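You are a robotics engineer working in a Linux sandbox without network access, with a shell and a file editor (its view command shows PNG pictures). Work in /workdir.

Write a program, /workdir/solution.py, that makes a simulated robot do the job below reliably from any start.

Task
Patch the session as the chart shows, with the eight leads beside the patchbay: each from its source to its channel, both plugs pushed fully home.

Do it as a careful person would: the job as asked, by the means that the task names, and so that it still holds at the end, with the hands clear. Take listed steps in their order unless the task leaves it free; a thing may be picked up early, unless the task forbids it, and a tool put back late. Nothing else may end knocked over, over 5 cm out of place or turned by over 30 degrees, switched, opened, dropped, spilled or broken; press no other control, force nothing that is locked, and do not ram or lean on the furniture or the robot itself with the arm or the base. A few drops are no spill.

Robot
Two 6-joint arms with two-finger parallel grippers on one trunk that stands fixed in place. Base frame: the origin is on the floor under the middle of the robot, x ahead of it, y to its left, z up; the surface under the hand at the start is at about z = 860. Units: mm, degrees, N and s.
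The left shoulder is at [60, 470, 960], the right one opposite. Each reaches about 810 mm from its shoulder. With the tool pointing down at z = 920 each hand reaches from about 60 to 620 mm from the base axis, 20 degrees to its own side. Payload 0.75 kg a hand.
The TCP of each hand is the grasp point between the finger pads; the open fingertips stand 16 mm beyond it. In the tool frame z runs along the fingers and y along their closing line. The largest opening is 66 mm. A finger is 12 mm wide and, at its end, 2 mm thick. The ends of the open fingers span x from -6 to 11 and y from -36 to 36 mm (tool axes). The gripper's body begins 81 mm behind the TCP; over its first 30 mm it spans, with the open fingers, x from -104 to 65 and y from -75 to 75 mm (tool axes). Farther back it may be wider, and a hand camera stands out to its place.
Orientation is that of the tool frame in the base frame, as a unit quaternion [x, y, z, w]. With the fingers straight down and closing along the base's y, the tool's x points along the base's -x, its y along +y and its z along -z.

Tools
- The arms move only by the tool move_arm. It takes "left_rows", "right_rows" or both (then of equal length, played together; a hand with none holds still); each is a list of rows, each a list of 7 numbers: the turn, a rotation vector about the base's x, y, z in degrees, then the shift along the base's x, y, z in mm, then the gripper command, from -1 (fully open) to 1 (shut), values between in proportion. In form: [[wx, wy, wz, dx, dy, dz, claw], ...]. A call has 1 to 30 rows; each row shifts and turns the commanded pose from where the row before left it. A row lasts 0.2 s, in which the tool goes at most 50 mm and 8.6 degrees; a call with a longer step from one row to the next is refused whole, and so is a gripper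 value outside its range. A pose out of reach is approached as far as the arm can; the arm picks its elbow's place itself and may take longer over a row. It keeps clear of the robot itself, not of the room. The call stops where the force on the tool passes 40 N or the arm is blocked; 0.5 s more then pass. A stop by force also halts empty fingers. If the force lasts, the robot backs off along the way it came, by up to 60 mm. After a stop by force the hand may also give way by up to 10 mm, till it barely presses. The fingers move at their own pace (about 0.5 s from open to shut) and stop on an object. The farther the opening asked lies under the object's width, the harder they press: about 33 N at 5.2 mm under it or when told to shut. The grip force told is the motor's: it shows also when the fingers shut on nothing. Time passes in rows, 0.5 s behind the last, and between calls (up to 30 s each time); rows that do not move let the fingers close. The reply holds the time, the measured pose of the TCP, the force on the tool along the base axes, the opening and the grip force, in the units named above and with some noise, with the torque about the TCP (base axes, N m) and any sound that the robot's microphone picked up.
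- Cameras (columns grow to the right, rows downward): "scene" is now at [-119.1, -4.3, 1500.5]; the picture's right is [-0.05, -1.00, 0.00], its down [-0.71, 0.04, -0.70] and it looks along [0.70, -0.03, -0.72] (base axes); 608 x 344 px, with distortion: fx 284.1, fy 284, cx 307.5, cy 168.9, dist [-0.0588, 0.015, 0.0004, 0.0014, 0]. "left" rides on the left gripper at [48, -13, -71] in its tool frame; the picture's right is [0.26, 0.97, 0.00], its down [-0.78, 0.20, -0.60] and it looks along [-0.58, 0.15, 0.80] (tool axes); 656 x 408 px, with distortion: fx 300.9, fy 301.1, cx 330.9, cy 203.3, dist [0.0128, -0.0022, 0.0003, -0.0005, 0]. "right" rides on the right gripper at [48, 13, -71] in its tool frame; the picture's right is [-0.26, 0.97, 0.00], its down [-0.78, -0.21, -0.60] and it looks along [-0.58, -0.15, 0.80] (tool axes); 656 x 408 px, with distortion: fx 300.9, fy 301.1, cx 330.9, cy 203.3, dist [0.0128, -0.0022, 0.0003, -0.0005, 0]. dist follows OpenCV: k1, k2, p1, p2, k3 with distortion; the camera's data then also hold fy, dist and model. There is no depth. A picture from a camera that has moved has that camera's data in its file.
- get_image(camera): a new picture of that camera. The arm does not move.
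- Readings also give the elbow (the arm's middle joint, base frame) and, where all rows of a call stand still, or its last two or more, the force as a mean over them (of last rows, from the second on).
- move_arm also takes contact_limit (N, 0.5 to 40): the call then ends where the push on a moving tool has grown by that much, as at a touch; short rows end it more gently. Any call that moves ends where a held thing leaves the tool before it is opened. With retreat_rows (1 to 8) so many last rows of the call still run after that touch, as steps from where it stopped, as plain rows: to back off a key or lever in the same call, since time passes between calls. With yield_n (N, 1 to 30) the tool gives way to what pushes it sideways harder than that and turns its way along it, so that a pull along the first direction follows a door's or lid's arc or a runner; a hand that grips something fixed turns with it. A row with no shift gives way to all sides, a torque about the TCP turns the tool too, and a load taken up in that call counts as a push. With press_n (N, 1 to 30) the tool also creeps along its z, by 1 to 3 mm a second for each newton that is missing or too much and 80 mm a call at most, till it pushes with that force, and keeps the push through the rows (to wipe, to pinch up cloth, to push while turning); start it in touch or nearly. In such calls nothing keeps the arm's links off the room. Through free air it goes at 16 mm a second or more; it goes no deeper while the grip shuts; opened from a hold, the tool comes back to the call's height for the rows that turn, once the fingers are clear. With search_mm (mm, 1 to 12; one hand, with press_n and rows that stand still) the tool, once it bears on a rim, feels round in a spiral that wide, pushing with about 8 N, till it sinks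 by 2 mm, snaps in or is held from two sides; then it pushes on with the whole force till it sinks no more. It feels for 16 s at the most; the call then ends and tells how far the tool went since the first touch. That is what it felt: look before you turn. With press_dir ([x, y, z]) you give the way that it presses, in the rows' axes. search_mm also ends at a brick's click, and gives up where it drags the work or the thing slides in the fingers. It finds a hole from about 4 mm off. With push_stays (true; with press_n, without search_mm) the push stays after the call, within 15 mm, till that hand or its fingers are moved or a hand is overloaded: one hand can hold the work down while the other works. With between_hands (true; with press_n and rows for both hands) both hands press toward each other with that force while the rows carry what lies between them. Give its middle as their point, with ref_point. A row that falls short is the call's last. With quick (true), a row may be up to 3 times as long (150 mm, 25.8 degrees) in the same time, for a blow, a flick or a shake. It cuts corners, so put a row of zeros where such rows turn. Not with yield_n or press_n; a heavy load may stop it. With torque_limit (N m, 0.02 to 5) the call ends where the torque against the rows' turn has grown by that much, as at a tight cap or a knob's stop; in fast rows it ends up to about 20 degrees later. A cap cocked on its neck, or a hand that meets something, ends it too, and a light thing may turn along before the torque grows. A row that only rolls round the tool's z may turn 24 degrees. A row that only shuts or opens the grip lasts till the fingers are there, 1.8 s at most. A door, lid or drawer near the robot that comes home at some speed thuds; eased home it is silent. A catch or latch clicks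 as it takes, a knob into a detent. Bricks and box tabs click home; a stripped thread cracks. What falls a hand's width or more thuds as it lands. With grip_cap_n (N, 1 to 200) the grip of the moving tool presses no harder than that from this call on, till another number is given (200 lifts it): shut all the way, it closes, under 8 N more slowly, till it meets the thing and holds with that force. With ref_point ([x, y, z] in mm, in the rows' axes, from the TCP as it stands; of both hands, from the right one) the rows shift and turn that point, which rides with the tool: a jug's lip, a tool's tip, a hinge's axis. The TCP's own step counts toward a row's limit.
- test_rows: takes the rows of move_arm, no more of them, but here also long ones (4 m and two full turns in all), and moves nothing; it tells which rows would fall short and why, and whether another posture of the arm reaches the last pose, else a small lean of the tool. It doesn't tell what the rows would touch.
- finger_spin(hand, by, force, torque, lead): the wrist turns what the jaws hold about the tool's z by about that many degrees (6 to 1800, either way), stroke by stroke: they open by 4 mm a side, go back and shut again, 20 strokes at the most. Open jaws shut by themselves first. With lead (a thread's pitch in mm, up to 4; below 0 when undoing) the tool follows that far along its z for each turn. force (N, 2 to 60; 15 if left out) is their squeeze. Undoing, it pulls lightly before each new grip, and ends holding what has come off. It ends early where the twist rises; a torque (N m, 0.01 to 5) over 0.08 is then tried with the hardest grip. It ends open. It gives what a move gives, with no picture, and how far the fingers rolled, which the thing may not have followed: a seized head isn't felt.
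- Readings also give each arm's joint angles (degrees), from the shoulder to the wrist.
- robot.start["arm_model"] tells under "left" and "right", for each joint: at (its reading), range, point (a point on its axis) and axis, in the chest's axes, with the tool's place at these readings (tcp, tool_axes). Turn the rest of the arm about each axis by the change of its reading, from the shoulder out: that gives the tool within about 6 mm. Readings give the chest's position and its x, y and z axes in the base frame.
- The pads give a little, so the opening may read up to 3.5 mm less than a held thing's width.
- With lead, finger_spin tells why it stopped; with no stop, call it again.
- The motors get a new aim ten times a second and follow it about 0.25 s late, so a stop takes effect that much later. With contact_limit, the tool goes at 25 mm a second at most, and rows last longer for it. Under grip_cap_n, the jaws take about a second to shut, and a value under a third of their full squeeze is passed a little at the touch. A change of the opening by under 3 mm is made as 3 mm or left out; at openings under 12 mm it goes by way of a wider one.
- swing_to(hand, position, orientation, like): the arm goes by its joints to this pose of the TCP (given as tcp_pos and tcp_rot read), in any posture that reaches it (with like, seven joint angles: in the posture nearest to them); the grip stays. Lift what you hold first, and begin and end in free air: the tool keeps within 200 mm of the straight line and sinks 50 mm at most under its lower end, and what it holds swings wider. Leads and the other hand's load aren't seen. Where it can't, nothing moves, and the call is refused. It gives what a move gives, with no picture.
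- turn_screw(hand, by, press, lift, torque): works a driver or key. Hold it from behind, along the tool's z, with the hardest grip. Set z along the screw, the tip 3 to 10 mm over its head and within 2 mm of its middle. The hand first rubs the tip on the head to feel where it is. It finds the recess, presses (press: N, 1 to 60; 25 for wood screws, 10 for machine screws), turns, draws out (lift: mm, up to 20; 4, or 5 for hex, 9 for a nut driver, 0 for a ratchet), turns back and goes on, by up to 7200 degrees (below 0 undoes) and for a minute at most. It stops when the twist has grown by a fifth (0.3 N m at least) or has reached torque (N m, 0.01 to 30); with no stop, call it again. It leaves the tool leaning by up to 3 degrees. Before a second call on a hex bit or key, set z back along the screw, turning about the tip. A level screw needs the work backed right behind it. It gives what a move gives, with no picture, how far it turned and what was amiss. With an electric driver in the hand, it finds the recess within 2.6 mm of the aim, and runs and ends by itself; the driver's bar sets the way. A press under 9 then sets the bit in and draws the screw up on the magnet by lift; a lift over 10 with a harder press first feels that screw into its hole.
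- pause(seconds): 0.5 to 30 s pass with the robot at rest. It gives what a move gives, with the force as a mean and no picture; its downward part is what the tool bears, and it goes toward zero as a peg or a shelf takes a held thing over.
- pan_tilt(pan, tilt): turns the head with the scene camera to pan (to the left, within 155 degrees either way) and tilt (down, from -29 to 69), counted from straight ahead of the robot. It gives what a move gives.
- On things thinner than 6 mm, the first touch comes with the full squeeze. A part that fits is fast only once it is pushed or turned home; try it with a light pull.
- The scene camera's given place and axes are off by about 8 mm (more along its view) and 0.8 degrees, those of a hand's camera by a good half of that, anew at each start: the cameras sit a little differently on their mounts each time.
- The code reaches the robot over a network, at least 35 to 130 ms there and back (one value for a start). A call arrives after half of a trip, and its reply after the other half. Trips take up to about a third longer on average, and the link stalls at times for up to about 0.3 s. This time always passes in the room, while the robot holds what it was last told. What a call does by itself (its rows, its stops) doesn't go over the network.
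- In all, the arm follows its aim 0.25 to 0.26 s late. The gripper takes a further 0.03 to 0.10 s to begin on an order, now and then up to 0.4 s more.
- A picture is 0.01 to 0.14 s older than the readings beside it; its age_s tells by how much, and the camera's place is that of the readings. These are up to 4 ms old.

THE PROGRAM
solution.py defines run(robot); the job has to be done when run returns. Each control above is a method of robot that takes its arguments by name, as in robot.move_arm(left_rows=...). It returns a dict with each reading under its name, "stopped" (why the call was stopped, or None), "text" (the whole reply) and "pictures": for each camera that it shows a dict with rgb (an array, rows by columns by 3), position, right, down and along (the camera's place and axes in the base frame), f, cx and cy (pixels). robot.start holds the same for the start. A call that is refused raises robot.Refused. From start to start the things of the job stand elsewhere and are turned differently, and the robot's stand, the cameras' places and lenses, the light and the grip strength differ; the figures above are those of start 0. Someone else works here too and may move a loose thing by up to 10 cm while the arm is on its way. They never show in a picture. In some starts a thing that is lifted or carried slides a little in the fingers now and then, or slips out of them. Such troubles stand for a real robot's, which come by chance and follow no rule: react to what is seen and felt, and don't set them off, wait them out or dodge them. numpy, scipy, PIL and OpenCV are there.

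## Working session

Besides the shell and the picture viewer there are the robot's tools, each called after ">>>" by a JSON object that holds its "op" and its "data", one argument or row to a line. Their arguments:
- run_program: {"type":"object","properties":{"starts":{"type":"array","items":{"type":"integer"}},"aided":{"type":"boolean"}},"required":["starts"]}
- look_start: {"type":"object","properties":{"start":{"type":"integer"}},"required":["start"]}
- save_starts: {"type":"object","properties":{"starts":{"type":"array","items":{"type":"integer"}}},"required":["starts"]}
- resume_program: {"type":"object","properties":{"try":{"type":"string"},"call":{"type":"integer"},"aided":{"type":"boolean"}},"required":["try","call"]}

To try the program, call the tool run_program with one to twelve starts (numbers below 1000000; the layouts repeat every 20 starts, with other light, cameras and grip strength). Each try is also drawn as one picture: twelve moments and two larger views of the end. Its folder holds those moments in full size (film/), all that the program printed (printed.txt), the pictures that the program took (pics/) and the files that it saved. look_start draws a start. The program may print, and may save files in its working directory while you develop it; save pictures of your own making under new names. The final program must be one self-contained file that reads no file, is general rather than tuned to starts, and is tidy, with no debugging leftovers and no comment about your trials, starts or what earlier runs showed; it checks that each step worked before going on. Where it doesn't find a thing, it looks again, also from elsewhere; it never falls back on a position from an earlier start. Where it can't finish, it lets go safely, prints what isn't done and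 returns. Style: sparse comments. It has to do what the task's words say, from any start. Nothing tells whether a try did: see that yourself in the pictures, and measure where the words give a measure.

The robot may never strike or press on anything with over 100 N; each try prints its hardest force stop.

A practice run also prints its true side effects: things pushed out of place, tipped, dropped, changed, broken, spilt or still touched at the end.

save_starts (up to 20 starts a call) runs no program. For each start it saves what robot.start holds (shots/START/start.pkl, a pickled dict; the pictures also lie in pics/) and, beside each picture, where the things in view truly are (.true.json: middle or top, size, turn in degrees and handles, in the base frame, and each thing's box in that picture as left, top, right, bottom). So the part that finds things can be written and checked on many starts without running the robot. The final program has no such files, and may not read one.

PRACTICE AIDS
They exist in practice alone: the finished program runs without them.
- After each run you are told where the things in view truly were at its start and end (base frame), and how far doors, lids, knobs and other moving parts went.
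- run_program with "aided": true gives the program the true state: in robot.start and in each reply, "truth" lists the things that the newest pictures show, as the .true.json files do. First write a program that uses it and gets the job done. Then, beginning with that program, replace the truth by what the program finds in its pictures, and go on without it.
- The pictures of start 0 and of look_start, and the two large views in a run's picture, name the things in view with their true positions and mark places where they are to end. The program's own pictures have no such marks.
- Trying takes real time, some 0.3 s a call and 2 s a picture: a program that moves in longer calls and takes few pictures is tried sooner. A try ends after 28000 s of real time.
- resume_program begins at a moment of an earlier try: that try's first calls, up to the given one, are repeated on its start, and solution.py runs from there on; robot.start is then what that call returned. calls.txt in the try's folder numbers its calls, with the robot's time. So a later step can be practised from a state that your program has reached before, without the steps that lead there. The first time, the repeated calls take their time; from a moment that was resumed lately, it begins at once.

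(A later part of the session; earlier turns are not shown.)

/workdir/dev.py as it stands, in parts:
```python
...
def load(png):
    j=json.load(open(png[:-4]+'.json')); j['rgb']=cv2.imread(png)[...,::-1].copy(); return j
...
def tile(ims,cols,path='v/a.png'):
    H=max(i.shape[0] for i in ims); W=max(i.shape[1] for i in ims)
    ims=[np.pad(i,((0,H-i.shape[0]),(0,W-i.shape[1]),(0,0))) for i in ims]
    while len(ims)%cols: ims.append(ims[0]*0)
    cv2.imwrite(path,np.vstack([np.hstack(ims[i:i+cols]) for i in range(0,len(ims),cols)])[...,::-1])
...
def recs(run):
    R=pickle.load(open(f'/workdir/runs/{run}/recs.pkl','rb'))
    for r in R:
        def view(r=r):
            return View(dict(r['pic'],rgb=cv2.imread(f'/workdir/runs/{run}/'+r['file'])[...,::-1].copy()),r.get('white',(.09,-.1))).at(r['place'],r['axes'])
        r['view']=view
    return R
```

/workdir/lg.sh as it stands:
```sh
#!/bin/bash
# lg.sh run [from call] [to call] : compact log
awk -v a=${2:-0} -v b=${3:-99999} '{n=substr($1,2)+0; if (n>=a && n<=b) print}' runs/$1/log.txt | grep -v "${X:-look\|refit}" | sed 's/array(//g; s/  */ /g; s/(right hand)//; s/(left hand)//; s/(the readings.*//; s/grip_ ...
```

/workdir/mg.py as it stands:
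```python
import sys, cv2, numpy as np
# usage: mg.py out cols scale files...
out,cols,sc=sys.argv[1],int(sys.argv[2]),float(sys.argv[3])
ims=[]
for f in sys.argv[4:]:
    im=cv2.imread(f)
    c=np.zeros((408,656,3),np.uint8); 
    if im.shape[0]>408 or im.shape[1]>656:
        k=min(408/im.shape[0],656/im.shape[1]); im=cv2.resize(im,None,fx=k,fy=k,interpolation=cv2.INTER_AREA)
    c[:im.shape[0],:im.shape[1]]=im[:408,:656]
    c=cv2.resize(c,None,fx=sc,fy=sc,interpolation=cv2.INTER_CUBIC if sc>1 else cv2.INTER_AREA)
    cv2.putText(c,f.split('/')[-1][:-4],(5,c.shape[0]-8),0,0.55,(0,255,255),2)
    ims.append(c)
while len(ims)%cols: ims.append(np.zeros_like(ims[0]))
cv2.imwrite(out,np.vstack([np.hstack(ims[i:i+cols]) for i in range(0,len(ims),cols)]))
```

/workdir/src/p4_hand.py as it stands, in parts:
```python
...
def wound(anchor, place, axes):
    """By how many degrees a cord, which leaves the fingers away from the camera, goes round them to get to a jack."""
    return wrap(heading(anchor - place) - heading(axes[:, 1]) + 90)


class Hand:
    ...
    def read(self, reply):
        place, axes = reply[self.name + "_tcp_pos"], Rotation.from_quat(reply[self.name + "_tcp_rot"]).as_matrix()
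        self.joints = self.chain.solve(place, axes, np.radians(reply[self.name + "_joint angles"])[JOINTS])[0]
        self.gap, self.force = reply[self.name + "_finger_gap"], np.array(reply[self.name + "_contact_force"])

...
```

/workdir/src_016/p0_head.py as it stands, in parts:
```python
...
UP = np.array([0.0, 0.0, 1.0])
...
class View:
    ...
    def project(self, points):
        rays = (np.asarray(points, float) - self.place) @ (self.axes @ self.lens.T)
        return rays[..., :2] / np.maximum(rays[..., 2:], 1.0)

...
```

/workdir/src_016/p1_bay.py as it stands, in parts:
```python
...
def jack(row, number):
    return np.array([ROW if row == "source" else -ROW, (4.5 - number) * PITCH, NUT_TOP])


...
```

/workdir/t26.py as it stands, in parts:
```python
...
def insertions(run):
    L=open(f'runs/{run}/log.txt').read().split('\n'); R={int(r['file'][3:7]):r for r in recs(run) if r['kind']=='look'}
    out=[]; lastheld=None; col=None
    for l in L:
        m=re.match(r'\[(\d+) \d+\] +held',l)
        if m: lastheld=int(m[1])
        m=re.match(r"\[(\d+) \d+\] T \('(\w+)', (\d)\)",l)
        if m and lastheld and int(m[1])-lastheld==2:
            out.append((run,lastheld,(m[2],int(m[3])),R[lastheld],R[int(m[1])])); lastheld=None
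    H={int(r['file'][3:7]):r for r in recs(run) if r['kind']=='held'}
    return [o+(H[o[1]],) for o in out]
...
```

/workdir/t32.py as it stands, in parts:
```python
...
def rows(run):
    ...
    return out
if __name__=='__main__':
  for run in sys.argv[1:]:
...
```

View /workdir/v/a.png

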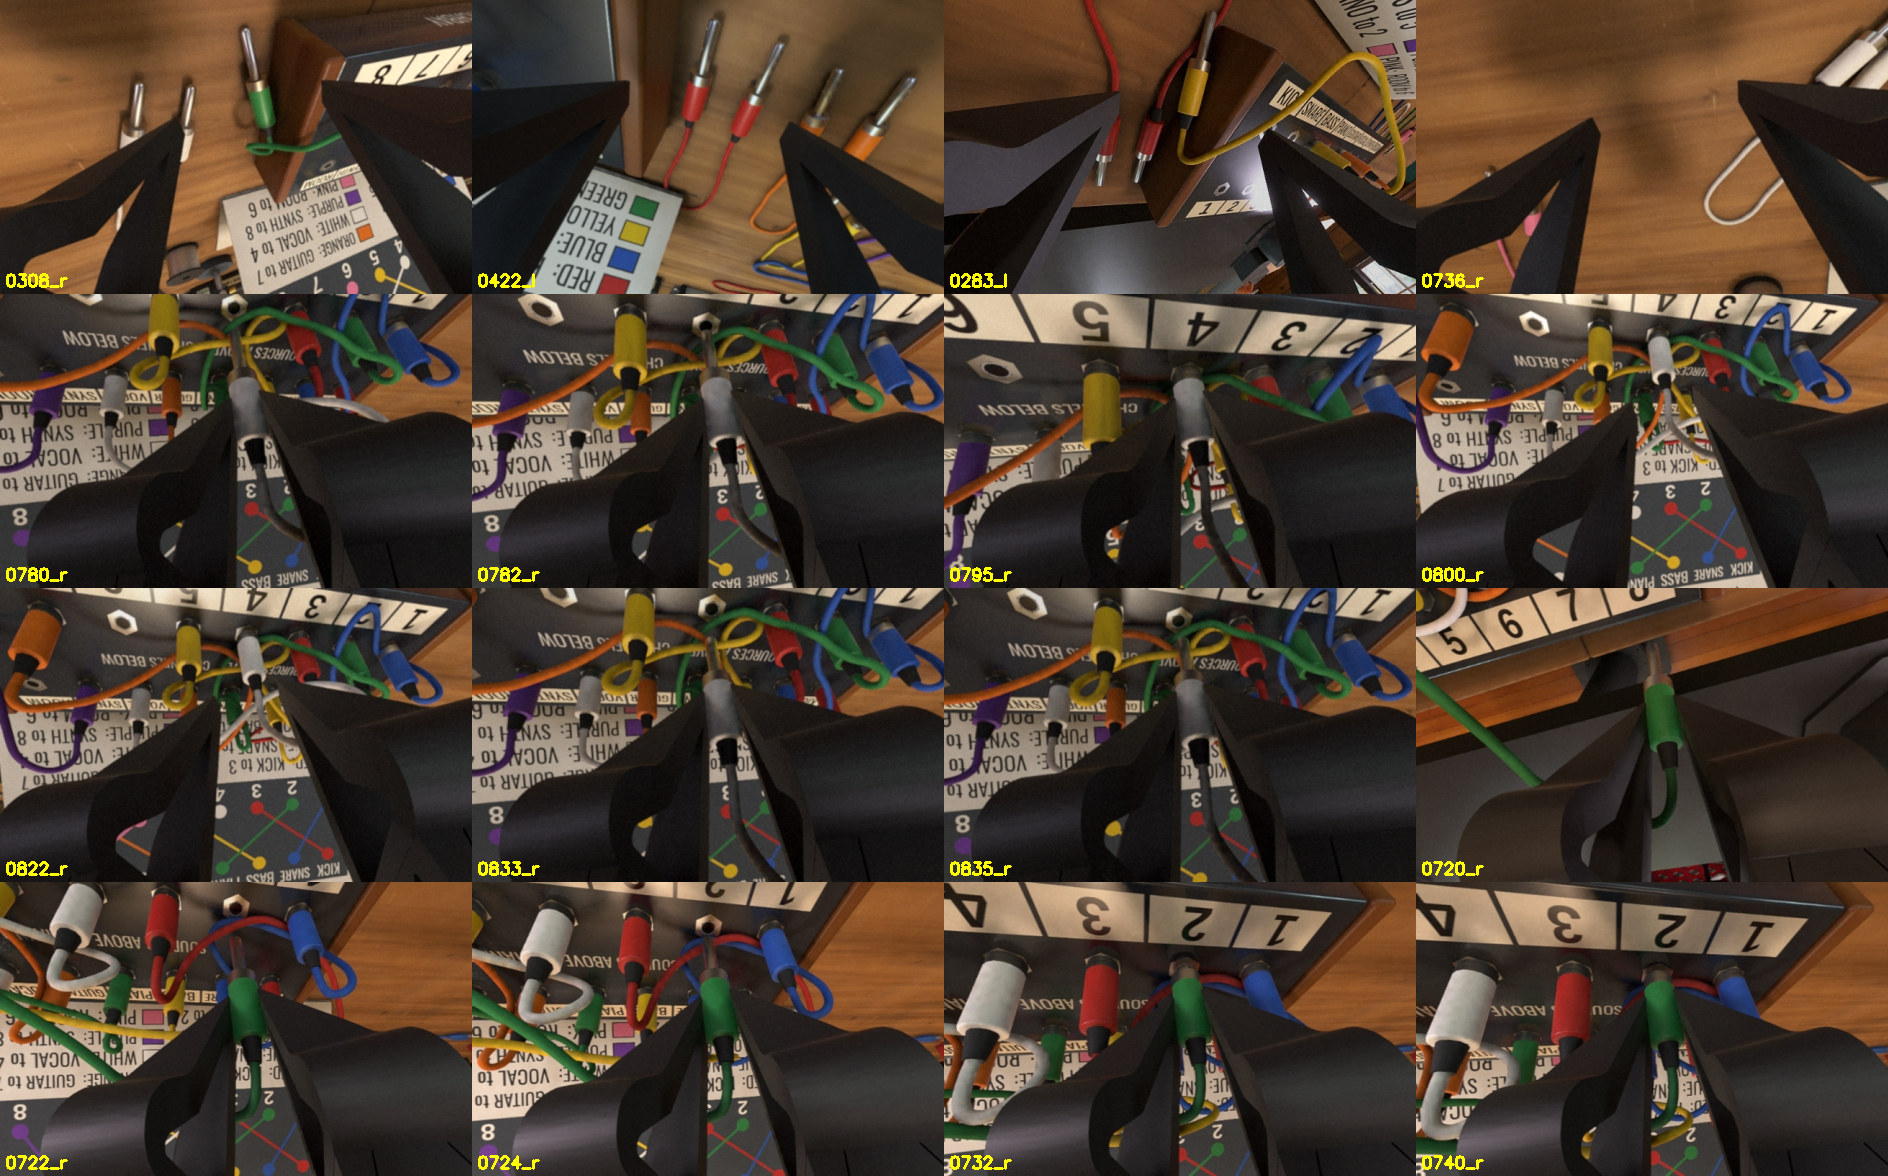

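```bash
cd /workdir; cat > t33.py <<'E'
exec(open('t32.py').read().split("if __name")[0])
for run in sys.argv[1:]:
    R={r['n']:r for r in rows(run)}
    for l in open(f'runs/{run}/log.txt'):
        if 'lies under' in l or 'go home' in l:
            n=int(l[1:].split()[0]); print(run,n,l.split('TROUBLE')[1].strip()[:12],' | '.join(f"{R[k]['F'].round()} {R[k]['way'].round()}" for k in range(n-3,n+3) if k in R and (k<=n or np.linalg.norm(R[k]['way'])>2)))
E
python3 t33.py 017_start2{1,2,8} 017_start33 | sed 's/  */ /g; s/\. / /g; s/\.\]/]/g'; grep -h "pushed" runs/017_start*/log.txt | awk '/True/{t++} /False 0$/{f++} END{print t,f}'; for s in 21 22 28 33; do grep -h "pushed.*True\|pushed.*False 0$" runs/017_start$s/log.txt | awk '{printf "%s ", $0}' | sed 's/  */ /g; s/\[[0-9]* [0-9]*\] pushed//g; s/\[[^]]*\] \(True\|False\)/\1/g' ; echo; done
```

```text
017_start21 305 something li [ 12 -25 27] [-0 0 0] | [ 6 -14 -4] [-0 -0 -0] | [ -0 -3 -25] [-7 7 7] | [ 0 2 -3] [ 8 -6 82]
017_start22 308 something li [ 8 -13 31] [-0 0 -0] | [ 5 -5 -6] [-0 -0 1] | [-0 2 -4] [-1 -0 36] | [ 1 1 -6] [ 1 -1 4] | [-0 1 -7] [-0 0 19]
017_start22 362 the plug doe [-5 9 -2] [ 7 -3 -11] | [-3 11 -1] [ 1 -3 -0] | [-3 7 0] [ 0 -1 0] | [-1 1 -6] [ 0 -2 38] | [-2 1 -7] [ 1 -0 18]
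017_start22 386 something li [ 5 -8 34] [ 0 0 -0] | [ 8 -12 -3] [-1 -0 0] | [-0 0 -5] [-3 4 31] | [-0 1 -7] [ 1 -2 8] | [-1 1 -6] [ 1 -2 17]
017_start22 529 something li [ -9 -14 28] [ 0 0 -0] | [-3 -4 1] [-0 0 0] | [ 1 0 -17] [-4 -3 16] | [-1 0 -6] [ 2 5 25] | [ 1 -0 -7] [-0 0 15]
017_start22 582 the plug doe [-2 -3 2] [ 1 20 -42] | [-3 -6 1] [ -2 6 -14] | [-3 -7 2] [ 0 0 -0] | [ -3 -2 -13] [-5 -4 10] | [ -0 -0 -13] [ 1 -0 5] | [ 0 1 -6] [ 3 6 59]
017_start22 608 something li [ -8 -13 30] [ 0 -0 -0] | [-3 -4 8] [-0 0 0] | [ -2 -0 -23] [-6 -4 7] | [-3 -3 -9] [ 1 1 11] | [ 1 1 -6] [ 3 7 52]
017_start22 699 the plug doe [-4 -9 -0] [ 7 16 -47] | [-5 -9 0] [ 0 8 -8] | [ -5 -10 0] [-1 1 0] | [ 1 1 -8] [-4 0 26] | [ 0 0 -5] [ 2 3 14] | [-0 -0 -6] [ 0 0 15]
017_start22 733 something li [ -8 -13 32] [ 0 0 -0] | [ 0 -3 1] [-0 0 0] | [-0 2 -8] [-3 -3 23] | [-0 1 -5] [ 1 3 16] | [ 1 -0 -6] [ 0 1 12]
017_start22 791 the plug doe [-4 -9 0] [ 2 3 -10] | [-4 -9 -1] [-0 5 1] | [-2 -3 4] [0 1 0] | [ 1 -0 -4] [-1 3 39] | [ 2 0 -6] [ 0 1 13]
017_start28 106 something li [ 4 -7 26] [-1 0 -2] | [ 1 -3 -9] [-0 0 0] | [ -3 -1 -16] [-6 2 13] | [ 0 -1 -6] [ 9 -0 26] | [-0 -1 -6] [ 0 0 20]
017_start28 241 something li [ 7 -10 32] [-0 -0 -0] | [ 7 -9 -5] [-0 0 1] | [ 6 -7 -28] [-6 4 6] | [ 4 -7 -22] [ 1 -0 2] | [-0 -1 -7] [ 8 -4 76]
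017_start28 619 something li [ 12 -17 33] [-0 0 -0] | [ 2 -3 -1] [0 0 0] | [ 0 -1 -8] [-1 2 22] | [-1 -1 -5] [ 1 -2 13] | [-1 -0 -6] [ 1 -0 18]
017_start28 828 the plug doe [4 7 1] [6 2 9] | [4 7 1] [ -3 -1 -10] | [ 9 15 4] [-2 -1 -1] | [ -6 -12 -4] [-2 -0 23] | [-10 -18 -5] [ 1 2 41]
017_start33 133 something li [ 1 0 30] [ 0 -0 -0] | [-3 -2 5] [0 0 0] | [ 4 6 -28] [-10 -3 11] | [-0 1 -6] [ 6 6 28] | [-1 0 -6] [ 1 1 20]
017_start33 222 something li [ 11 -17 29] [-0 -0 0] | [ 5 -10 -4] [-0 0 -0] | [ -7 9 -24] [-5 7 6] | [-1 1 -5] [ 9 -7 81]
017_start33 771 the plug doe [-0 1 4] [ 14 8 -47] | [ -6 -10 1] [ 4 3 -10] | [ -6 -11 0] [ 1 -0 -0] | [ 0 -1 -8] [-6 -0 24] | [-0 1 -5] [ 1 2 11] | [ 0 -1 -6] [ 2 1 20]
39 3
 [ 0.8 -1.1 -0.7] 16 True 0  [ 1.1 -2.1 -3.6] 27 True 0  [ 0.9 0. -2.4] 25 True 0  [-0.4 -0.3 -6.8] 28 False 0  [-0.5 -0.4 -7.1] 32 False 0 
 [ 0.8 -0.4 -1.4] 23 True 0  [ 1. 0.8 -2.4] 23 True 0  [ 1.5 -0.2 -2.4] 23 True 0  [ 1.1 -1.2 -2.4] 27 True 0  [ 1.8 -0.5 -1.7] 23 False 0  [ 1.7 -0.5 -1.9] 27 True 0  [ 0.6 -0.3 -1.1] 16 True 0  [ 1.2 0.4 -1.2] 16 True 0  [ 0.9 -0.4 -0.2] 30 True 0  [ 0.4 0.2 -1.3] 16 True 0 
 [ 1.5 0.2 -1.8] 22 True 0  [ 1.3 -0.1 -1.8] 23 True 0  [-5.2 -0.1 -2.5] 16 True 0  [ 1.4 1.2 -1.3] 16 True 0  [ 1.1 -0.3 -3. ] 27 True 0  [ 1.6 0.4 -1.8] 21 True 0  [-0.5 -0.6 -1.6] 16 True 0  [ 1.1 0.1 -1. ] 16 True 0  [ 0.4 -0.7 -1.5] 23 True 0  [ 0.9 0.7 -2. ] 22 True 0  [ 0.4 -0.4 -1. ] 16 True 0  [ 0.6 -0.9 -1.7] 23 True 0 
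 [-1. 0.8 -1.3] 23 True 0  [-0.9 0.9 -2.1] 16 True 0  [ 0.1 0.3 -0.9] 16 True 0  [ 0.4 0.1 -1.5] 20 True 0  [ 0.9 -0.1 -1.2] 16 True 0  [-0.5 0.2 -1.5] 16 True 0  [ 1. 1.2 -2.9] 16 True 0  [ 0.1 0.3 -2.1] 23 True 0  [ 0.8 -0.5 -1.3] 16 True 0  [ 0.4 0.2 -4.6] 23 True 0  [ 0.2 0.2 -1. ] 16 True 0  [ 0. 0. -0.8] 16 True 0  [-0.1 -0.1 -0.5] 16 True 0  [-0.5 5.2 0.4] 27 True 0  [ 0.3 1.2 -2.3] 16 True 0 Traceback (most recent call last):
  File "/workdir/t33.py", line 6, in <module>
    n=int(l[1:].split()[0]); print(run,n,l.split('TROUBLE')[1].strip()[:12],' | '.join(f"{R[k]['F'].round()} {R[k]['way'].round()}" for k in range(n-3,n+3) if k in R and (k<=n or np.linalg.norm(R[k]['way'])>2)))
ValueError: invalid literal for int() with base 10: 'raise'
```

```bash
cd /workdir; X="look\|refit\|tight" W=150 ./lg.sh 017_start28 156 168;  X="look\|refit\|tight" W=150 ./lg.sh 017_start22 414 456 | grep -v "^.* T \|cords\|held\|wound"; grep -h "blue.*C, 1\|blue ('channel', 1" runs/017_start28/log.txt | tail -2; python3 - <<'E'
import pickle,glob
for run,c in(('017_start28','blue'),('017_start22','yellow')):
    R=pickle.load(open(f'/workdir/runs/{run}/recs.pkl','rb')); last=None
    for r in R:
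        t=[(list(map(int,t['centre'])),t['tilt']) for t in r['truth'] or [] if t['name']==c+' patch plug']
        if len(t)==2 and t!=last and int(r['file'][3:7])>(150 if c=='blue' else 420): print(run,r['file'],t); last=t
E
```

```text
[156 184] mv l 7 [ 387.2 167.7 1005.3] F [ 1. -1. 4.2] gap 28.3 0.1 
[157 184] standing blue (C, 1) [ 0.5 -0.6 0.7] [-0.5 0.6] q 0.46 ([413.0, 164.0, 919.0], 1)
[158 185] mv l 3 [ 374. 171.3 1059.2] F [ 0.3 -0.1 -6. ] gap 28.3 0.1 
[158 185] == point blue {c1: bl0, s2: bl0}
[159 185] bay [441.9 25.9 910. ] 0.0 0.81 0.81
[159 185] grasp 6.88 15.69 30 [81. 9.]
[160 188] mv l 7 [ 392.7 378.2 1082.4] F [-9.4 1.7 -5.4] gap 28.3 0.1 
[161 190] mv r 8 [ 454.6 -390.5 932.7] F [0. 0.9 3.3] gap 66.0 0.0 
[162 190] plugs green [([ 20., -384., -43.]), -179, 0, 0.62), ([ 20., -420., -43.]), -180, 0, 0.64)]
[162 190] grasp 6.88 15.7 30 [81. 9.]
[163 192] mv r 6 [ 471.2 -392.4 888.4] F [1.5 0.1 2.4] gap 30.0 0.0 
[164 193] mv r 2 [ 469.3 -392.6 876.5] F [ 4.6 1.7 10.3] gap 30.1 0.6 
[165 194] mv r 1 [ 469.4 -394.3 876.7] F [ 2.3 0.2 10. ] gap 11.8 33.4 
[165 194] picked at [ 4.7 1.5 11.4]
[166 196] mv r 4 [ 476.6 -395.4 945.5] F [ 1. 0.4 -5.3] gap 11.8 32.9 
[167 196] held [ 4. -0.2 12.5] angle 80.89 side -0.09 q 0.55 tip [ -22.3 -422.1 24.7] [([1, -377, -42], 90), ([10, -425, 26], 90)]
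[167 196] == point green {c1: bl0, s2: bl0}
[167 196] route [((C, 6), (S, 4)), ((C, 4), (C, 2))]
[167 196] pivot 2.94 20.14 30 [ -0.1 -168.4 -33.5] 20.0
[168 200] mv r 17 [ 446.7 -204.6 916.6] F [0.7 0. 2.4] gap 11.8 33.1 
[414 539] mv r 4 [ 286.9 -342.7 1020.8] F [6.4 3.7 1.1] gap 65.5 0.1 
[415 539] plugs green [([ 47., -389., -43.]), -175, 0, 0.58), ([ 51., -425., -43.]), -175, 0, 0.55)]
[415 539] plugs white [([ 41., -316., -43.]), -177, 0, 0.57)]
[415 539] plugs pink [([ 167., -456., -43.]), 161, 0, 0.53), ([ 155., -490., -43.]), 161, 0, 0.52)]
[415 539] == point yellow {c1: bl0, s2: bl0, s1: re0, c3: re0, s5: or0, c7: or0, s3: ye0}
[416 545] mv l 10 [ 315.7 264.6 1029.7] F [ 2.3 -0.9 3.5] gap 65.9 0.0 
[417 545] plugs yellow [([ -9., 191., -35.]), -166, -14, 0.55)]
[417 545] grasp 11.35 6.83 22 [65. 30.]
[418 549] mv l 14 [309.9 310.3 935.9] F [1.8 0.1 4. ] gap 65.9 0.1 
[419 549] plugs yellow [([-11., 191., -33.]), -166, -17, 0.63)]
[419 549] grasp 10.22 6.58 22 [65. 20.1]
[420 552] mv l 6 [317.3 286. 898.2] F [2.4 0.7 3.7] gap 22.3 0.0 
[421 553] mv l 1 [318.3 283.6 888.4] F [1.4 3.4 6.9] gap 22.1 0.0 
[422 554] mv l 1 [316.6 280.7 886.6] F [3.2 0.5 5.1] gap 12.0 32.7 
[422 554] picked at [5.3 0.8 8.4]
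[423 555] mv l 3 [318.6 290.6 950.5] F [-0.9 -0.4 -6.2] gap 12.0 33.2 
[424 555] == point yellow {c1: bl0, s2: bl0, s1: re0, c3: re0, s5: or0, c7: or0, s3: ye0}
[424 555] route [((S, 3), (S, 3)), ((C, 5), (C, 5))]
[424 555] pivot 1.56 7.44 30 [ 0.2 168.4 -33.5] 20.0
[425 560] mv l 16 [328.3 322.2 917. ] F [ 2.1 -0.2 3.4] gap 12.0 32.7 
[426 563] mv l 9 {cap: 10} [323.9 295.4 935.5] F [ 5.8 -4.1 1.5] gap 12.6 9.2 
[427 564] mv l 5 {cap: 200} [324.8 304. 977.3] F [-1.1 -1. -5.9] gap 11.8 33.0 
[428 564] route [((S, 3), (S, 3)), ((C, 5), (C, 5))]
[429 571] mv l 28 [274.5 81.4 994.6] F [ 0.3 -1.5 3.9] gap 11.8 33.1 
[431 573] mv l 2 [273.7 79.6 979.5] F [ 3.1 -1.1 4.9] gap 11.8 32.9 
[433 574] mv l 1 [272.9 79.7 974.4] F [ 2.9 -0.7 4.1] gap 11.8 32.6 
[435 576] mv l 2 [272.4 79.1 962.6] F [ 2.5 -0.7 3.9] gap 11.8 33.0 
[437 577] mv l 2 [273. 78.9 953.8] F [ 0.2 -1.3 12.5] gap 11.8 33.0 
[438 579] mv l 6 [273.8 78.6 944.9] F [ 5.3 -11.9 13.6] gap 11.8 32.9 
[439 579] standing yellow (C, 5) [ 0.6 -1.1 4.7] [-0.7 1.3] q 0.4 ([273.0, 69.0, 922.0], 1)
[439 579] pushed [ 1. -0.7 4.6] 16 [0. 0. 0.] False 5.79
[440 581] mv l 5 [274.4 78.8 942.3] F [ 3.1 -9. 26.6] gap 11.8 33.1 
[441 581] standing yellow (C, 5) [ 0.1 -0.7 2.7] [0.2 0.5] q 0.41 ([273.0, 69.0, 920.0], 1)
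[441 581] pushed [ 0.9 -0.6 2.1] 23 [-0.7 0.5 0. ] False 3.79
[442 583] mv l 5 [274.4 78.9 941.9] F [ 1.4 -6.6 22.1] gap 11.8 33.1 
[443 583] standing yellow (C, 5) [ 0. -0.6 2.5] [0.2 0.6] q 0.4 ([273.0, 69.0, 919.0], 1)
[443 583] pushed [ 0.9 -0.6 1.8] 25 [-1.3 0.9 0. ] False 3.56
[444 585] mv l 5 [274.4 79.3 940.1] F [ 8.2 -13.7 27.2] gap 11.8 32.9 snap 
[445 585] standing yellow (C, 5) [ 0.1 -0.7 0.3] [-1.3 0.4] q 0.37 ([273.0, 69.0, 918.0], 1)
[445 585] pushed [ 0.9 -0.4 -0.2] 30 [-1.9 1.3 0. ] True 0
[446 586] mv l 2 [273.7 78.9 940. ] F [ 5.1 -12.5 -5.6] gap 11.8 32.8 
[447 588] mv l 1 [274. 78.8 939.9] F [-0.2 1.2 -0.7] gap 23.7 0.1 
[448 590] mv l 6 [ 243.3 132.5 1055.1] F [ 0.6 0.5 -6.1] gap 23.7 0.2 
[448 590] == point yellow {c1: bl0, s2: bl0, s1: re0, c3: re0, s5: or0, c7: or0, s3: ye0, c5: ye0}
[449 590] bay [302.3 85.8 910. ] -4.0 0.56 0.57
[449 590] grasp 6.88 15.39 30 [81. 9.]
[450 594] mv l 13 [314.9 546.9 936.8] F [ 1.9 -0.1 3.1] gap 65.9 0.0 
[451 594] plugs purple [([-12., 425., -43.]), 176, 0, 0.68), ([-10., 461., -43.]), 176, 0, 0.6)]
[451 594] grasp 6.88 15.75 30 [81. 9.]
[452 597] mv l 7 [336.6 543. 891.4] F [ 1.8 -0.4 4.5] gap 30.0 0.1 
[453 598] mv l 2 [337.9 543.3 877. ] F [ 2.3 -1.1 13.4] gap 30.0 0.1 
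[454 599] mv l 1 [337.8 542.9 876.9] F [ 3.2 -2.4 14.9] gap 11.8 32.8 
[454 599] picked at [ 6.3 1.7 10.3]
[455 600] mv l 4 [345. 541. 949.] F [-0.3 0.4 -6. ] gap 11.8 32.8 
[456 600] == point purple {c1: bl0, s2: bl0, s1: re0, c3: re0, s5: or0, c7: or0, s3: ye0, c5: ye0}
[456 600] route [((C, 4), (S, 7)), ((C, 8), (C, 8))]
[456 600] pivot 4.92 10.98 20 [ -0.4 168.2 -23. ] 20.0
[128 156]    standing blue ('channel', 1) [0.4 0.3 1.6] [-2.3  1.3] q 0.33 ([413.0, 164.0, 918.0], 1)
[157 184]    standing blue ('channel', 1) [ 0.5 -0.6  0.7] [-0.5  0.6] q 0.46 ([413.0, 164.0, 919.0], 1)
017_start28 im/0152_l.png [([473, 127, 916], 0), ([413, 164, 919], 1)]
017_start28 im/0157_l.png [([474, 127, 916], 1), ([413, 164, 919], 1)]
017_start28 im/0185_r.png [([474, 127, 916], 0), ([413, 164, 919], 1)]
017_start28 im/0256_l.png [([466, 132, 916], 0), ([405, 168, 919], 1)]
017_start28 im/0352_r.png [([467, 132, 916], 0), ([405, 168, 919], 1)]
017_start28 im/0362_r.png [([467, 132, 916], 0), ([405, 168, 920], 1)]
017_start28 im/0405_l.png [([466, 132, 916], 0), ([405, 168, 920], 1)]
017_start28 im/0414_l.png [([467, 132, 916], 0), ([405, 168, 920], 1)]
017_start28 im/0448_l.png [([467, 132, 916], 0), ([405, 168, 920], 0)]
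017_start28 im/0462_l.png [([467, 132, 916], 1), ([405, 168, 920], 0)]
017_start28 im/0472_l.png [([466, 132, 916], 1), ([405, 168, 920], 0)]
017_start28 im/0478_l.png [([466, 132, 916], 0), ([405, 168, 920], 0)]
017_start28 im/0624_l.png [([466, 133, 916], 0), ([405, 170, 920], 0)]
017_start28 im/0833_r.png [([465, 133, 916], 0), ([403, 169, 920], 0)]
017_start22 im/0424_l.png [([340, 139, 916], 0), ([299, 283, 935], 75)]
017_start22 im/0428_l.png [([340, 139, 916], 1), ([323, 291, 952], 32)]
017_start22 im/0430_l.png [([340, 139, 916], 0), ([274, 72, 970], 1)]
017_start22 im/0432_l.png [([340, 139, 916], 0), ([274, 70, 956], 2)]
017_start22 im/0434_l.png [([340, 139, 916], 0), ([273, 70, 951], 2)]
017_start22 im/0436_l.png [([340, 139, 916], 0), ([272, 69, 940], 2)]
017_start22 im/0439_l.png [([340, 139, 916], 0), ([273, 69, 922], 1)]
017_start22 im/0441_l.png [([340, 139, 916], 0), ([273, 69, 920], 1)]
017_start22 im/0443_l.png [([340, 139, 916], 0), ([273, 69, 919], 1)]
017_start22 im/0445_l.png [([340, 139, 916], 0), ([273, 69, 918], 1)]
017_start22 im/0462_l.png [([340, 139, 916], 0), ([273, 69, 918], 0)]
017_start22 im/0501_r.png [([340, 139, 916], 0), ([274, 69, 918], 0)]
017_start22 im/0534_r.png [([338, 135, 916], 0), ([270, 66, 918], 0)]
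017_start22 im/0587_r.png [([335, 131, 916], 0), ([266, 63, 918], 0)]
017_start22 im/0623_l.png [([333, 127, 916], 0), ([262, 61, 918], 0)]
017_start22 im/0704_r.png [([330, 123, 916], 0), ([258, 59, 918], 0)]
017_start22 im/0738_r.png [([329, 119, 916], 0), ([255, 56, 918], 0)]
017_start22 im/0808_l.png [([327, 117, 916], 0), ([253, 55, 918], 0)]
```

```bash
cd /workdir; grep -h -B3 -A2 "pushed.*False 0$" runs/017_start22/log.txt runs/017_start21/log.txt | grep -v look | sed 's/  */ /g' | cut -c1-150; for r in runs/01[3-7]_start*; do echo -n "$r: snap $(grep -c 'snap' $r/log.txt) pop $(grep -c 'pop' $r/log.txt) | "; grep -o "gap [0-9. ]* [a-z].*" $r/log.txt | sed 's/gap [0-9. ]*//' | cut -c1-30 | sort | uniq -c | grep -v "snap\|pop" | tr -s ' \n' ' '; echo; done
```

```text
[207 280] mv l 5 [340.8 63.4 937.3] F [ 4.8 -6.9 15.8] gap 11.8 33.5 
[208 280] standing orange ('source', 5) [ 1.1 -0.5 -0.4] [-1.2 1.9] q 0.38 ([340.0, 55.0, 918.0], 1)
[208 280] pushed [ 1.8 -0.5 -1.7] 23 [-1.3 0.5 0. ] False 0
[208 280] tight [6. 4. 3. 1. 2. 2.]
[209 282] mv l 5 [340.9 63.6 937. ] F [ 8.3 -10.9 19.7] gap 11.8 33.4 snap 
--
[262 367] mv r 5 [ 236.3 -197.2 960.6] F [-0.8 -2. 20.9] gap 11.8 32.5 
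[263 367] standing orange ('channel', 7) [ 0.4 -0.6 -2.3] [-1.4 -1.1] q 0.3 ([240.0, -195.0, 925.0], 6)
[263 367] pushed [-0.4 -0.3 -6.8] 28 [0.2 0.2 0. ] False 0
[264 369] mv r 5 [ 236.2 -197.3 960.3] F [-2.9 -1.6 23.5] gap 12.2 33.8 
[265 369] standing orange ('channel', 7) [ 0.1 -0.8 -2.3] [0.7 0. ] q 0.28 ([240.0, -195.0, 925.0], 6)
[265 369] pushed [-0.5 -0.4 -7.1] 32 [0.5 0.4 0. ] False 0
[266 370] mv r 1 [ 236. -197.6 958.7] F [ 0.5 3.7 -2.6] gap 12.2 33.7 
[267 372] mv r 1 [ 235.2 -196.6 959.2] F [ 0.5 0.5 -0.7] gap 24.1 0.1 
runs/013_start0: snap 0 pop 0 | 
runs/013_start1: snap 0 pop 0 |  2 stopped in row 6 (right hand): 
runs/013_start7: snap 0 pop 0 | 
runs/013_start8: snap 0 pop 0 | 
runs/014_start0: snap 1 pop 1 |  2 stopped in row 3 (left hand): 
runs/014_start1: snap 0 pop 0 | 
runs/014_start7: snap 5 pop 1 |  2 stopped in row 3 (left hand): 
runs/014_start8: snap 0 pop 0 | 
runs/015_start10: snap 2 pop 0 | 
runs/015_start11: snap 2 pop 0 |  1 stopped in row 1 (right hand): 
runs/015_start2: snap 2 pop 0 |  3 stopped in row 2 (left hand): 
runs/015_start5: snap 4 pop 0 | 
runs/016_start10: snap 14 pop 0 |  4 stopped in row 2 (left hand): 4 stopped in row 3 (left hand): 3 stopped in row 4 (left hand): 1 stopped in row 5 (left hand): 1 stopped in row 6 (left hand): 
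runs/016_start13: snap 6 pop 0 |  4 stopped in row 2 (left hand): 1 stopped in row 4 (left hand): 2 stopped in row 7 (left hand): 
runs/016_start2: snap 0 pop 0 |  1 stopped in row 2 (right hand): 2 stopped in row 5 (right hand): 
runs/016_start5: snap 14 pop 0 |  3 stopped in row 2 (left hand): 3 stopped in row 2 (right hand): 2 stopped in row 3 (left hand): 2 stopped in row 7 (left hand): 
runs/017_start21: snap 3 pop 1 | 
runs/017_start22: snap 9 pop 0 |  1 stopped in row 5 (right hand): 
runs/017_start28: snap 12 pop 0 |  1 stopped in row 3 (left hand): 
runs/017_start33: snap 15 pop 2 |  1 stopped in row 1 (left hand): 1 stopped in row 2 (left hand): 1 stopped in row 3 (right hand): 1 stopped in row 5 (right hand): 
```

```bash
cd /workdir; for s in 21 22 28 33; do echo "== $s"; awk '/ mv .* F /{match($0,/F \[[^]]*\]/); f=substr($0,RSTART+3,RLENGTH-4); n=split(f,a," "); fz=a[3]; fl=sqrt(a[1]^2+a[2]^2)} /pushed/{ if(!open){printf "%s ", $1; open=1}; p=$NF; printf "%s(%d,%d)%s ", p, fz, fl, ($(NF-1)=="True"?"*":"")} /closed at/{printf "B"} /== point|TROUBLE/{if(open){print ""; open=0}}' runs/017_start$s/log.txt | paste -sd'|' | fold -w 3000; done
```

```text
== 21
[44 0(11,12)* |[168 18.0(15,5) 14.47(22,13) 0(18,26)* |[228 12.56(16,17) 10.66(18,3) 0(22,21)* |[257 13.81(23,16) 4.61(14,7) 3.2(20,10) 0(20,2) 0(23,3) |[295 10.01(14,15) 3.21(17,18) 2.52(23,15) 2.3(27,22) 2.38(26,27) 
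== 22
[86 6.27(9,14) 0(17,16)* |[110 2.3(13,9) 0(22,5)* |[138 6.98(12,12) 0(15,12)* |[175 5.66(12,13) 2.35(19,12) 0(19,14)* |[206 4.3(11,13) 0(15,8) 0(19,13)* |[243 0(10,5)* |[269 0(12,11)* |[298 6.83(17,6) 3.35(25,6) 2.86(28,9) 2.74(30,13) 2.78(31,14) |[322 4.82(16,6) 3.31(26,1) 2.88(29,5) 2.62(29,1) 2.44(32,0) |B[340 3.33(20,5) 2.15(22,10) 2.28(27,15) 2.46(28,13) 2.72(28,10) 2.53(32,11) 2.56(31,9) |[376 5.12(13,6) 3.77(24,4) 3.44(26,4) 3.0(31,7) 2.71(33,9) |[439 5.79(13,13) 3.79(26,9) 3.56(22,6) 0(27,15)* |[495 0(11,18)* |[519 3.82(17,7) 3.54(26,14) 2.7(29,11) 3.05(30,16) 2.73(28,16) |[543 4.03(17,10) 4.03(34,8) 4.01(25,16) 3.81(25,18) 3.7(32,14) |B[561 4.47(22,17) 3.87(22,15) 4.14(23,17) 4.75(30,7) 4.7(28,12) 4.52(34,13) 4.22(31,18) |[598 5.18(21,6) 4.02(29,15) 3.75(23,16) 3.89(28,14) 4.05(29,15) |[660 3.91(21,2) 3.23(23,7) 3.33(28,11) 3.47(27,12) 3.39(35,4) |B[678 4.34(22,11) 4.53(22,9) 4.17(29,7) 4.07(30,7) 2.88(29,7) 2.84(38,7) 2.61(34,11) |[723 7.62(19,11) 5.76(24,14) 6.21(27,13) 5.06(28,15) 5.11(31,14) |[751 8.64(20,13) 7.04(25,13) 6.86(24,11) 6.4(30,8) 5.66(32,14) |B[769 6.56(23,15) 5.13(20,11) 4.43(24,9) 4.54(32,1) 4.62(31,4) 4.09(32,5) 4.25(0,4) 
== 28
[96 8.32(16,7) 3.43(26,8) 3.38(22,2) 3.32(28,13) 3.59(25,8) |[120 11.19(16,7) 3.07(22,9) 2.94(26,10) 2.9(26,7) 2.75(28,6) |[150 7.46(17,10) 0(19,4)* |[231 9.66(15,5) 3.22(22,5) 2.63(27,10) 2.71(29,9) 2.64(32,11) |[392 5.87(15,10) 0(19,14)* |[414 0(13,5)* |[457 0(12,13)* |[489 11.42(13,10) 2.79(18,13) 0(22,16)* |[519 3.66(12,17) 0(18,18)* |[550 0(10,10)* |[579 0(13,12)* |[609 2.72(15,16) 2.99(19,11) 2.94(29,19) 2.9(22,9) 2.68(32,20) |[633 2.14(12,11) 0(20,10)* |[710 7.44(19,7) 0(21,5)* |[730 0(14,4)* |[760 10.82(13,3) 0(18,2)* |[787 3.19(13,8) 2.18(23,1) 1.86(23,11) 2.15(28,11) 2.36(29,20) |B[805 4.34(20,19) 4.77(17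,16) 4.48(22,23) 4.41(24,25) 4.48(23,25) 4.87(37,8) 4.9(29,11) 
== 33
[123 5.87(15,5) 3.55(24,10) 2.63(29,1) 2.84(28,0) 2.55(30,1) |[147 5.66(19,9) 3.98(29,13) 3.54(28,15) 3.39(25,15) 0(29,12)* |[178 0(15,2)* |[212 10.4(16,14) 4.24(19,8) 2.53(27,11) 2.64(32,18) 2.46(29,20) |[276 0(14,12)* |[310 6.19(17,13) 0(18,12)* |[342 0(10,9)* |[368 0(11,14)* |[442 0(16,3)* |[462 3.93(13,6) 0(25,5)* |[517 0(13,4)* |[535 10.93(16,8) 0(20,2)* |[565 0(16,1)* |[594 0(14,5)* |[621 0(15,3)* |[650 3.87(14,7) 2.94(23,8) 0(26,10)* |[704 0(10,1)* |[732 6.24(18,6) 3.75(25,8) 3.59(27,13) 3.7(28,13) 3.29(31,14) |B[750 4.5(22,12) 4.91(20,12) 5.06(24,12) 4.82(32,7) 5.04(0,2) 4.2(24,10) 3.97(0,3) 
```

```bash
cd /workdir; cat > t34.py <<'E'
exec(open('dev.py').read())
import re
for run in sys.argv[1:]:
    R={int(r['file'][3:7]):r for r in recs(run) if r['kind']=='held'}
    L=open(f'runs/{run}/log.txt').read().split('\n'); out=[]
    for i,l in enumerate(L):
        if 'now wound' in l:
            n=int(l[1:].split()[0]); w=float(l.split()[-1]); r=R[n]; seq=[]
            for m in L[i+1:]:
                if 'now wound' in m or '== point' in m or 'TROUBLE' in m: break
                if 'pushed' in m: seq.append(m.split()[-2:])
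                if "] T (" in m: key=''.join(re.findall(r"\('(\w).*', (\d)\)",m)[0])
            if not seq: continue
            others=re.findall(r'\[(-?\d+), (-?\d+), (-?\d+)\], \d+',L[i-1]); others=[np.array(o,float) for o in others]
            p,A=r['pose']; far=[o for o in others if np.linalg.norm((o-p)[:2])>25]
            g=round(wound(far[0],p,A)) if far else None
            ok=seq[-1][0]=='True' and len(seq)<=3
            out.append(f"{n}{r['hand'][0]} {r['colour'][:2]} {key} w{round(w)}/{g} {'ok' if ok else 'BAD'}")
    print(run,' | '.join(out))
E
python3 t34.py 017_start2{1,2,8} 017_start33
```

```text
017_start21 35l re s1 w0/-169 ok | 159l re c3 w125/-180 ok | 219l or s5 w122/133 ok | 244r or c7 w0/-4 BAD | 286l ye s3 w0/-165 BAD
017_start22 77l bl c1 w-44/-44 ok | 101l bl s2 w132/134 ok | 129l re s1 w0/-180 ok | 158l re c3 w102/107 ok | 197l or s5 w0/-161 ok | 232l or c7 w116/117 ok | 260l ye s3 w0/142 ok | 289l ye c5 w111/113 BAD | 313l ye c5 w80/83 BAD | 367l ye c5 w120/124 BAD | 430l ye c5 w106/108 BAD | 487l pu c8 w125/None ok | 508r pu s7 w128/None BAD | 534r pu s7 w114/None BAD | 587r pu s7 w125/None BAD | 651r pu s7 w124/None BAD | 704r pu s7 w112/None BAD | 738r pu s7 w129/None BAD
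017_start28 85l bl c1 w-50/-47 BAD | 111l bl c1 w-76/-79 BAD | 139l bl s2 w127/121 ok | 220l gr c2 w-67/-63 BAD | 383l gr c2 w-64/-62 ok | 407l gr s4 w101/99 ok | 446l re s1 w0/132 ok | 474l re c3 w69/67 ok | 510l or s5 w0/121 ok | 539l or c7 w109/108 ok | 567l ye s3 w0/91 ok | 598l ye c5 w106/102 BAD | 624l ye c5 w72/71 ok | 701r pu c8 w46/None ok | 723r pu s7 w-132/None ok | 753r wh s6 w0/None ok | 780r wh c4 w-77/None BAD
017_start33 114r or c7 w43/44 BAD | 138r or c7 w10/20 BAD | 167r or s5 w-127/-132 ok | 197l ye s3 w0/177 BAD | 265l ye s3 w0/110 ok | 303l ye c5 w124/122 ok | 333l re s1 w0/-175 ok | 361l re c3 w104/107 ok | 429r pu s7 w62/None ok | 453r pu c8 w-12/None ok | 508r bl c1 w-122/-125 ok | 528r bl s2 w122/119 ok | 554r wh s6 w0/None ok | 585r wh s6 w0/None ok | 612r wh c4 w-82/None ok | 638r gr s4 w0/-178 ok | 694r gr s4 w0/175 ok | 722r gr c2 w-73/-77 BAD
```

```bash
cd /workdir; a=runs/017_start22/im; b=runs/017_start28/im; python3 mg.py v/a.png 4 0.72 $a/0260_* $a/0289_* $a/0293_* $a/0313_* $a/0367_* $a/0430_* $a/0434_* $a/0441_* $b/0567_* $b/0598_* $b/0600_* $b/0624_*
```

```text
(no output)
```

View /workdir/v/a.png

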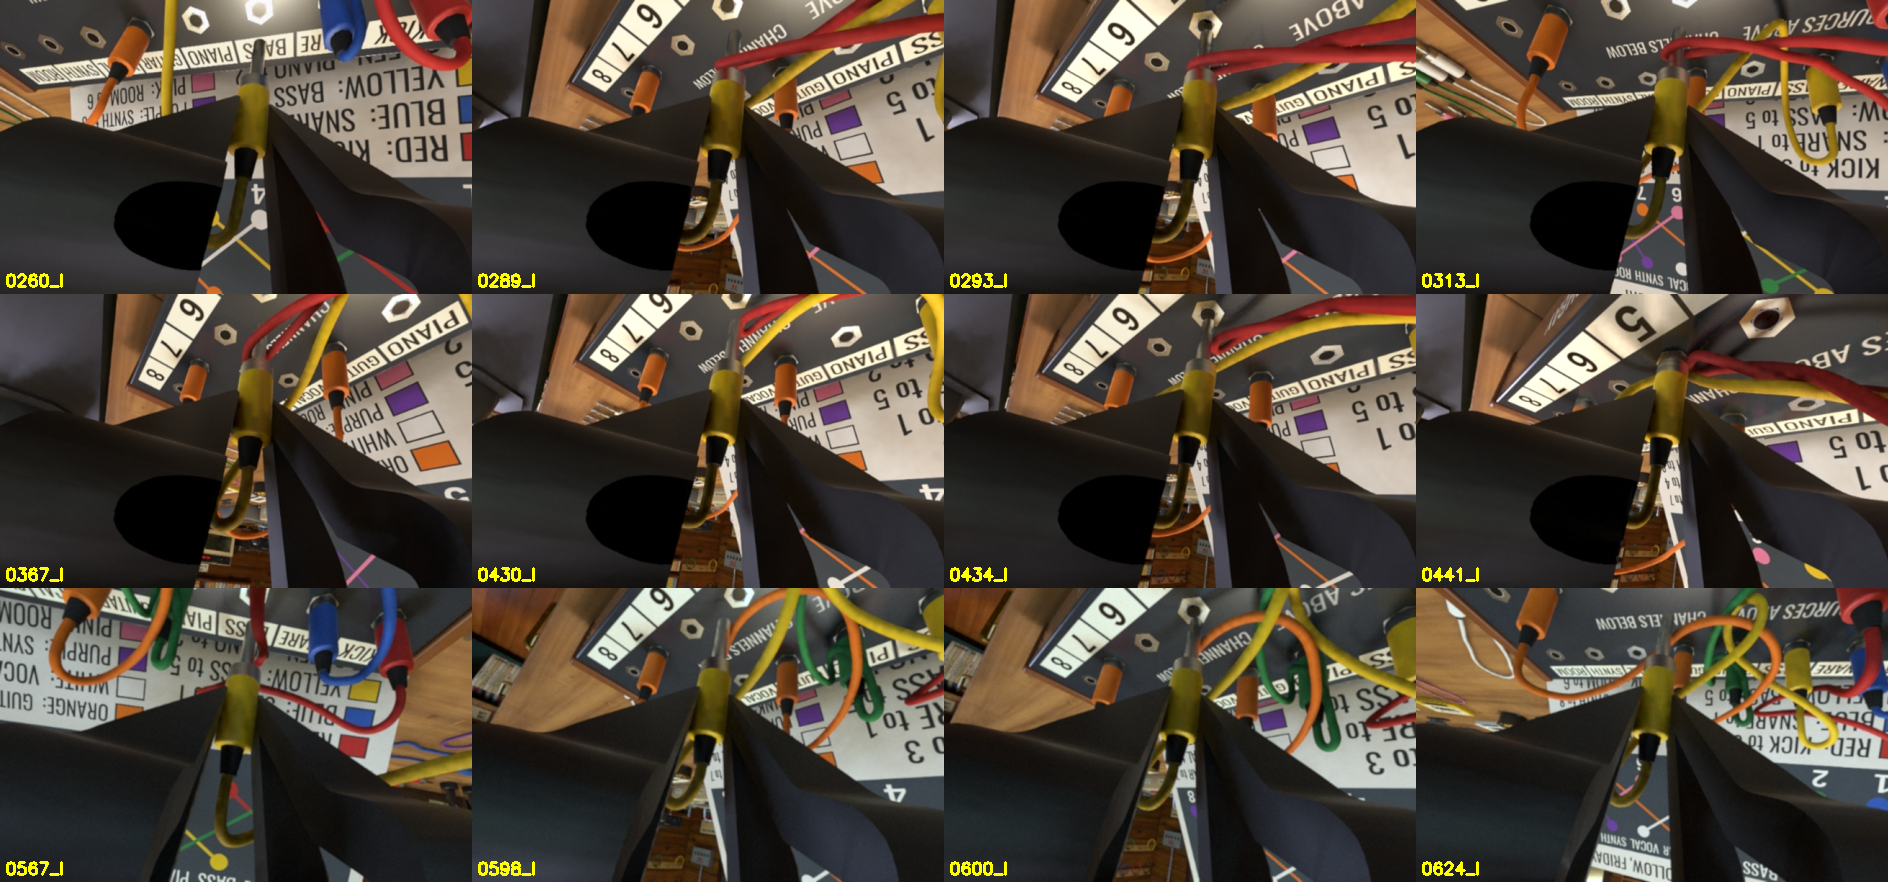

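```bash
cd /workdir; for s in 21 22 28 33; do echo "== $s"; grep -n "cords\|pushed" runs/017_start$s/log.txt | awk '/cords/{ if ($0 ~ /\(0\.[3-9]|\(1\./) {sub(/^[0-9]*:/,""); gsub(/  +/," "); printf "%s", $0; show=1} else if(show){sub(/^[0-9]*:/,""); gsub(/  +/," "); printf " -> %s", $0} } /pushed/{ if(show){ printf " P%s%s", $NF, ($(NF-1)=="True"?"*":""); if($(NF-1)=="True"){print ""; show=0} } }' | cut -c1-420; echo; done
```

```text
== 21

== 22
[103 148] cords [(0.0, 0, 0.0), (0.98, 150, 9.0)] P2.3 P0*
[160 223] cords [(0.99, 90, 2.5), (0.78, 90, 2.5)][162 226] cords [(0.99, 100, 9.0)] P5.66 P2.35 P0*
[706 908] cords [(0.92, 50, 4.5), (0.87, 60, 0.0)][708 912] cords [(0.85, -130, 1.0)] P7.62 P5.76 P6.21 P5.06 P5.11[740 943] cords [(0.91, 50, 4.5), (0.82, -130, 1.5)][742 947] cords [(0.91, -120, 2.5)] P8.64 P7.04 P6.86 P6.4 P5.66 P6.56 P5.13 P4.43 P4.54 P4.62 P4.09 P4.25 ->  hand.go(*hand.over_cords(place, axes), (place, axes), gap=OPEN, pace=48)

== 28
[476 586] cords [(0.0, 30, 9.0), (0.99, 90, 7.5)][478 590] cords [(0.98, 90, 8.0)] P11.42 P2.79 P0*
[835 1042] cords [(0.92, 40, 7.5), (0.88, 30, 7.0)]

== 33
[169 214] cords [(0.0, 50, 0.0), (0.98, -100, 8.5)] -> [171 217] cords [(0.0, 130, 2.5)] P0*
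[556 751] cords [(0.97, -70, 5.5), (0.98, -70, 5.5)] -> [558 755] cords [(0.0, -130, 5.0)] P0*
[725 994] cords [(0.92, 30, 9.0), (0.46, 40, 9.0)] P6.24 P3.75 P3.59 P3.7 P3.29 P4.5 P4.91 P5.06 P4.82 P5.04 P4.2 P3.97
```

```bash
cd /workdir; cat > t35.py <<'E'
exec(open('dev.py').read())
import re
def cases(runs):
  for run in runs:
    R={int(r['file'][3:7]):r for r in recs(run) if r['kind']=='look'}
    L=open(f'runs/{run}/log.txt').read().split('\n'); col={int(r['file'][3:7]):r['colour'] for r in recs(run) if r['kind']=='held'}
    for i,l in enumerate(L):
        if 'now wound' in l:
            n=int(l[1:].split()[0]); seq=[]; ns=[n]; first=None
            for m in L[i+1:]:
                if 'now wound' in m or '== point' in m or 'TROUBLE' in m: break
                if 'pushed' in m: seq.append(m.split()[-2:]); first=first or int(m[1:].split()[0])
                if "] T (" in m:
                    k=re.findall(r"\('(\w+)', (\d)\)",m)[0]; key=(k[0],int(k[1])); j=int(m[1:].split()[0])
                    if j in R: ns.append(j)
            if seq: yield run,col[n],key,[R[j] for j in ns],R[first],seq[-1][0]=='True' and len(seq)<=3
if __name__=='__main__':
    ims=[]
    for run,c,key,rs,first,ok in cases(sys.argv[1:]):
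        r=rs[-1]; v=r['view'](); u=np.round(v.project(jack(*key)+UP*16)); off=u-np.array([65,65]); k=1.45
        im=cv2.warpAffine(v.rgb,np.array([[k,0,-off[0]*k],[0,k,-off[1]*k]]),(188,200),flags=cv2.INTER_CUBIC)
        im=(255*(im/255.)**.7).astype(np.uint8); cv2.putText(im,f"{run[-2:]}/{r['file'][4:7]}",(2,14),0,.5,(0,255,0) if ok else (255,40,40),2); ims.append(im)
    tile(ims,10)
E
python3 t35.py 017_start2{1,2,8} 017_start33
```

```text
(no output)
```

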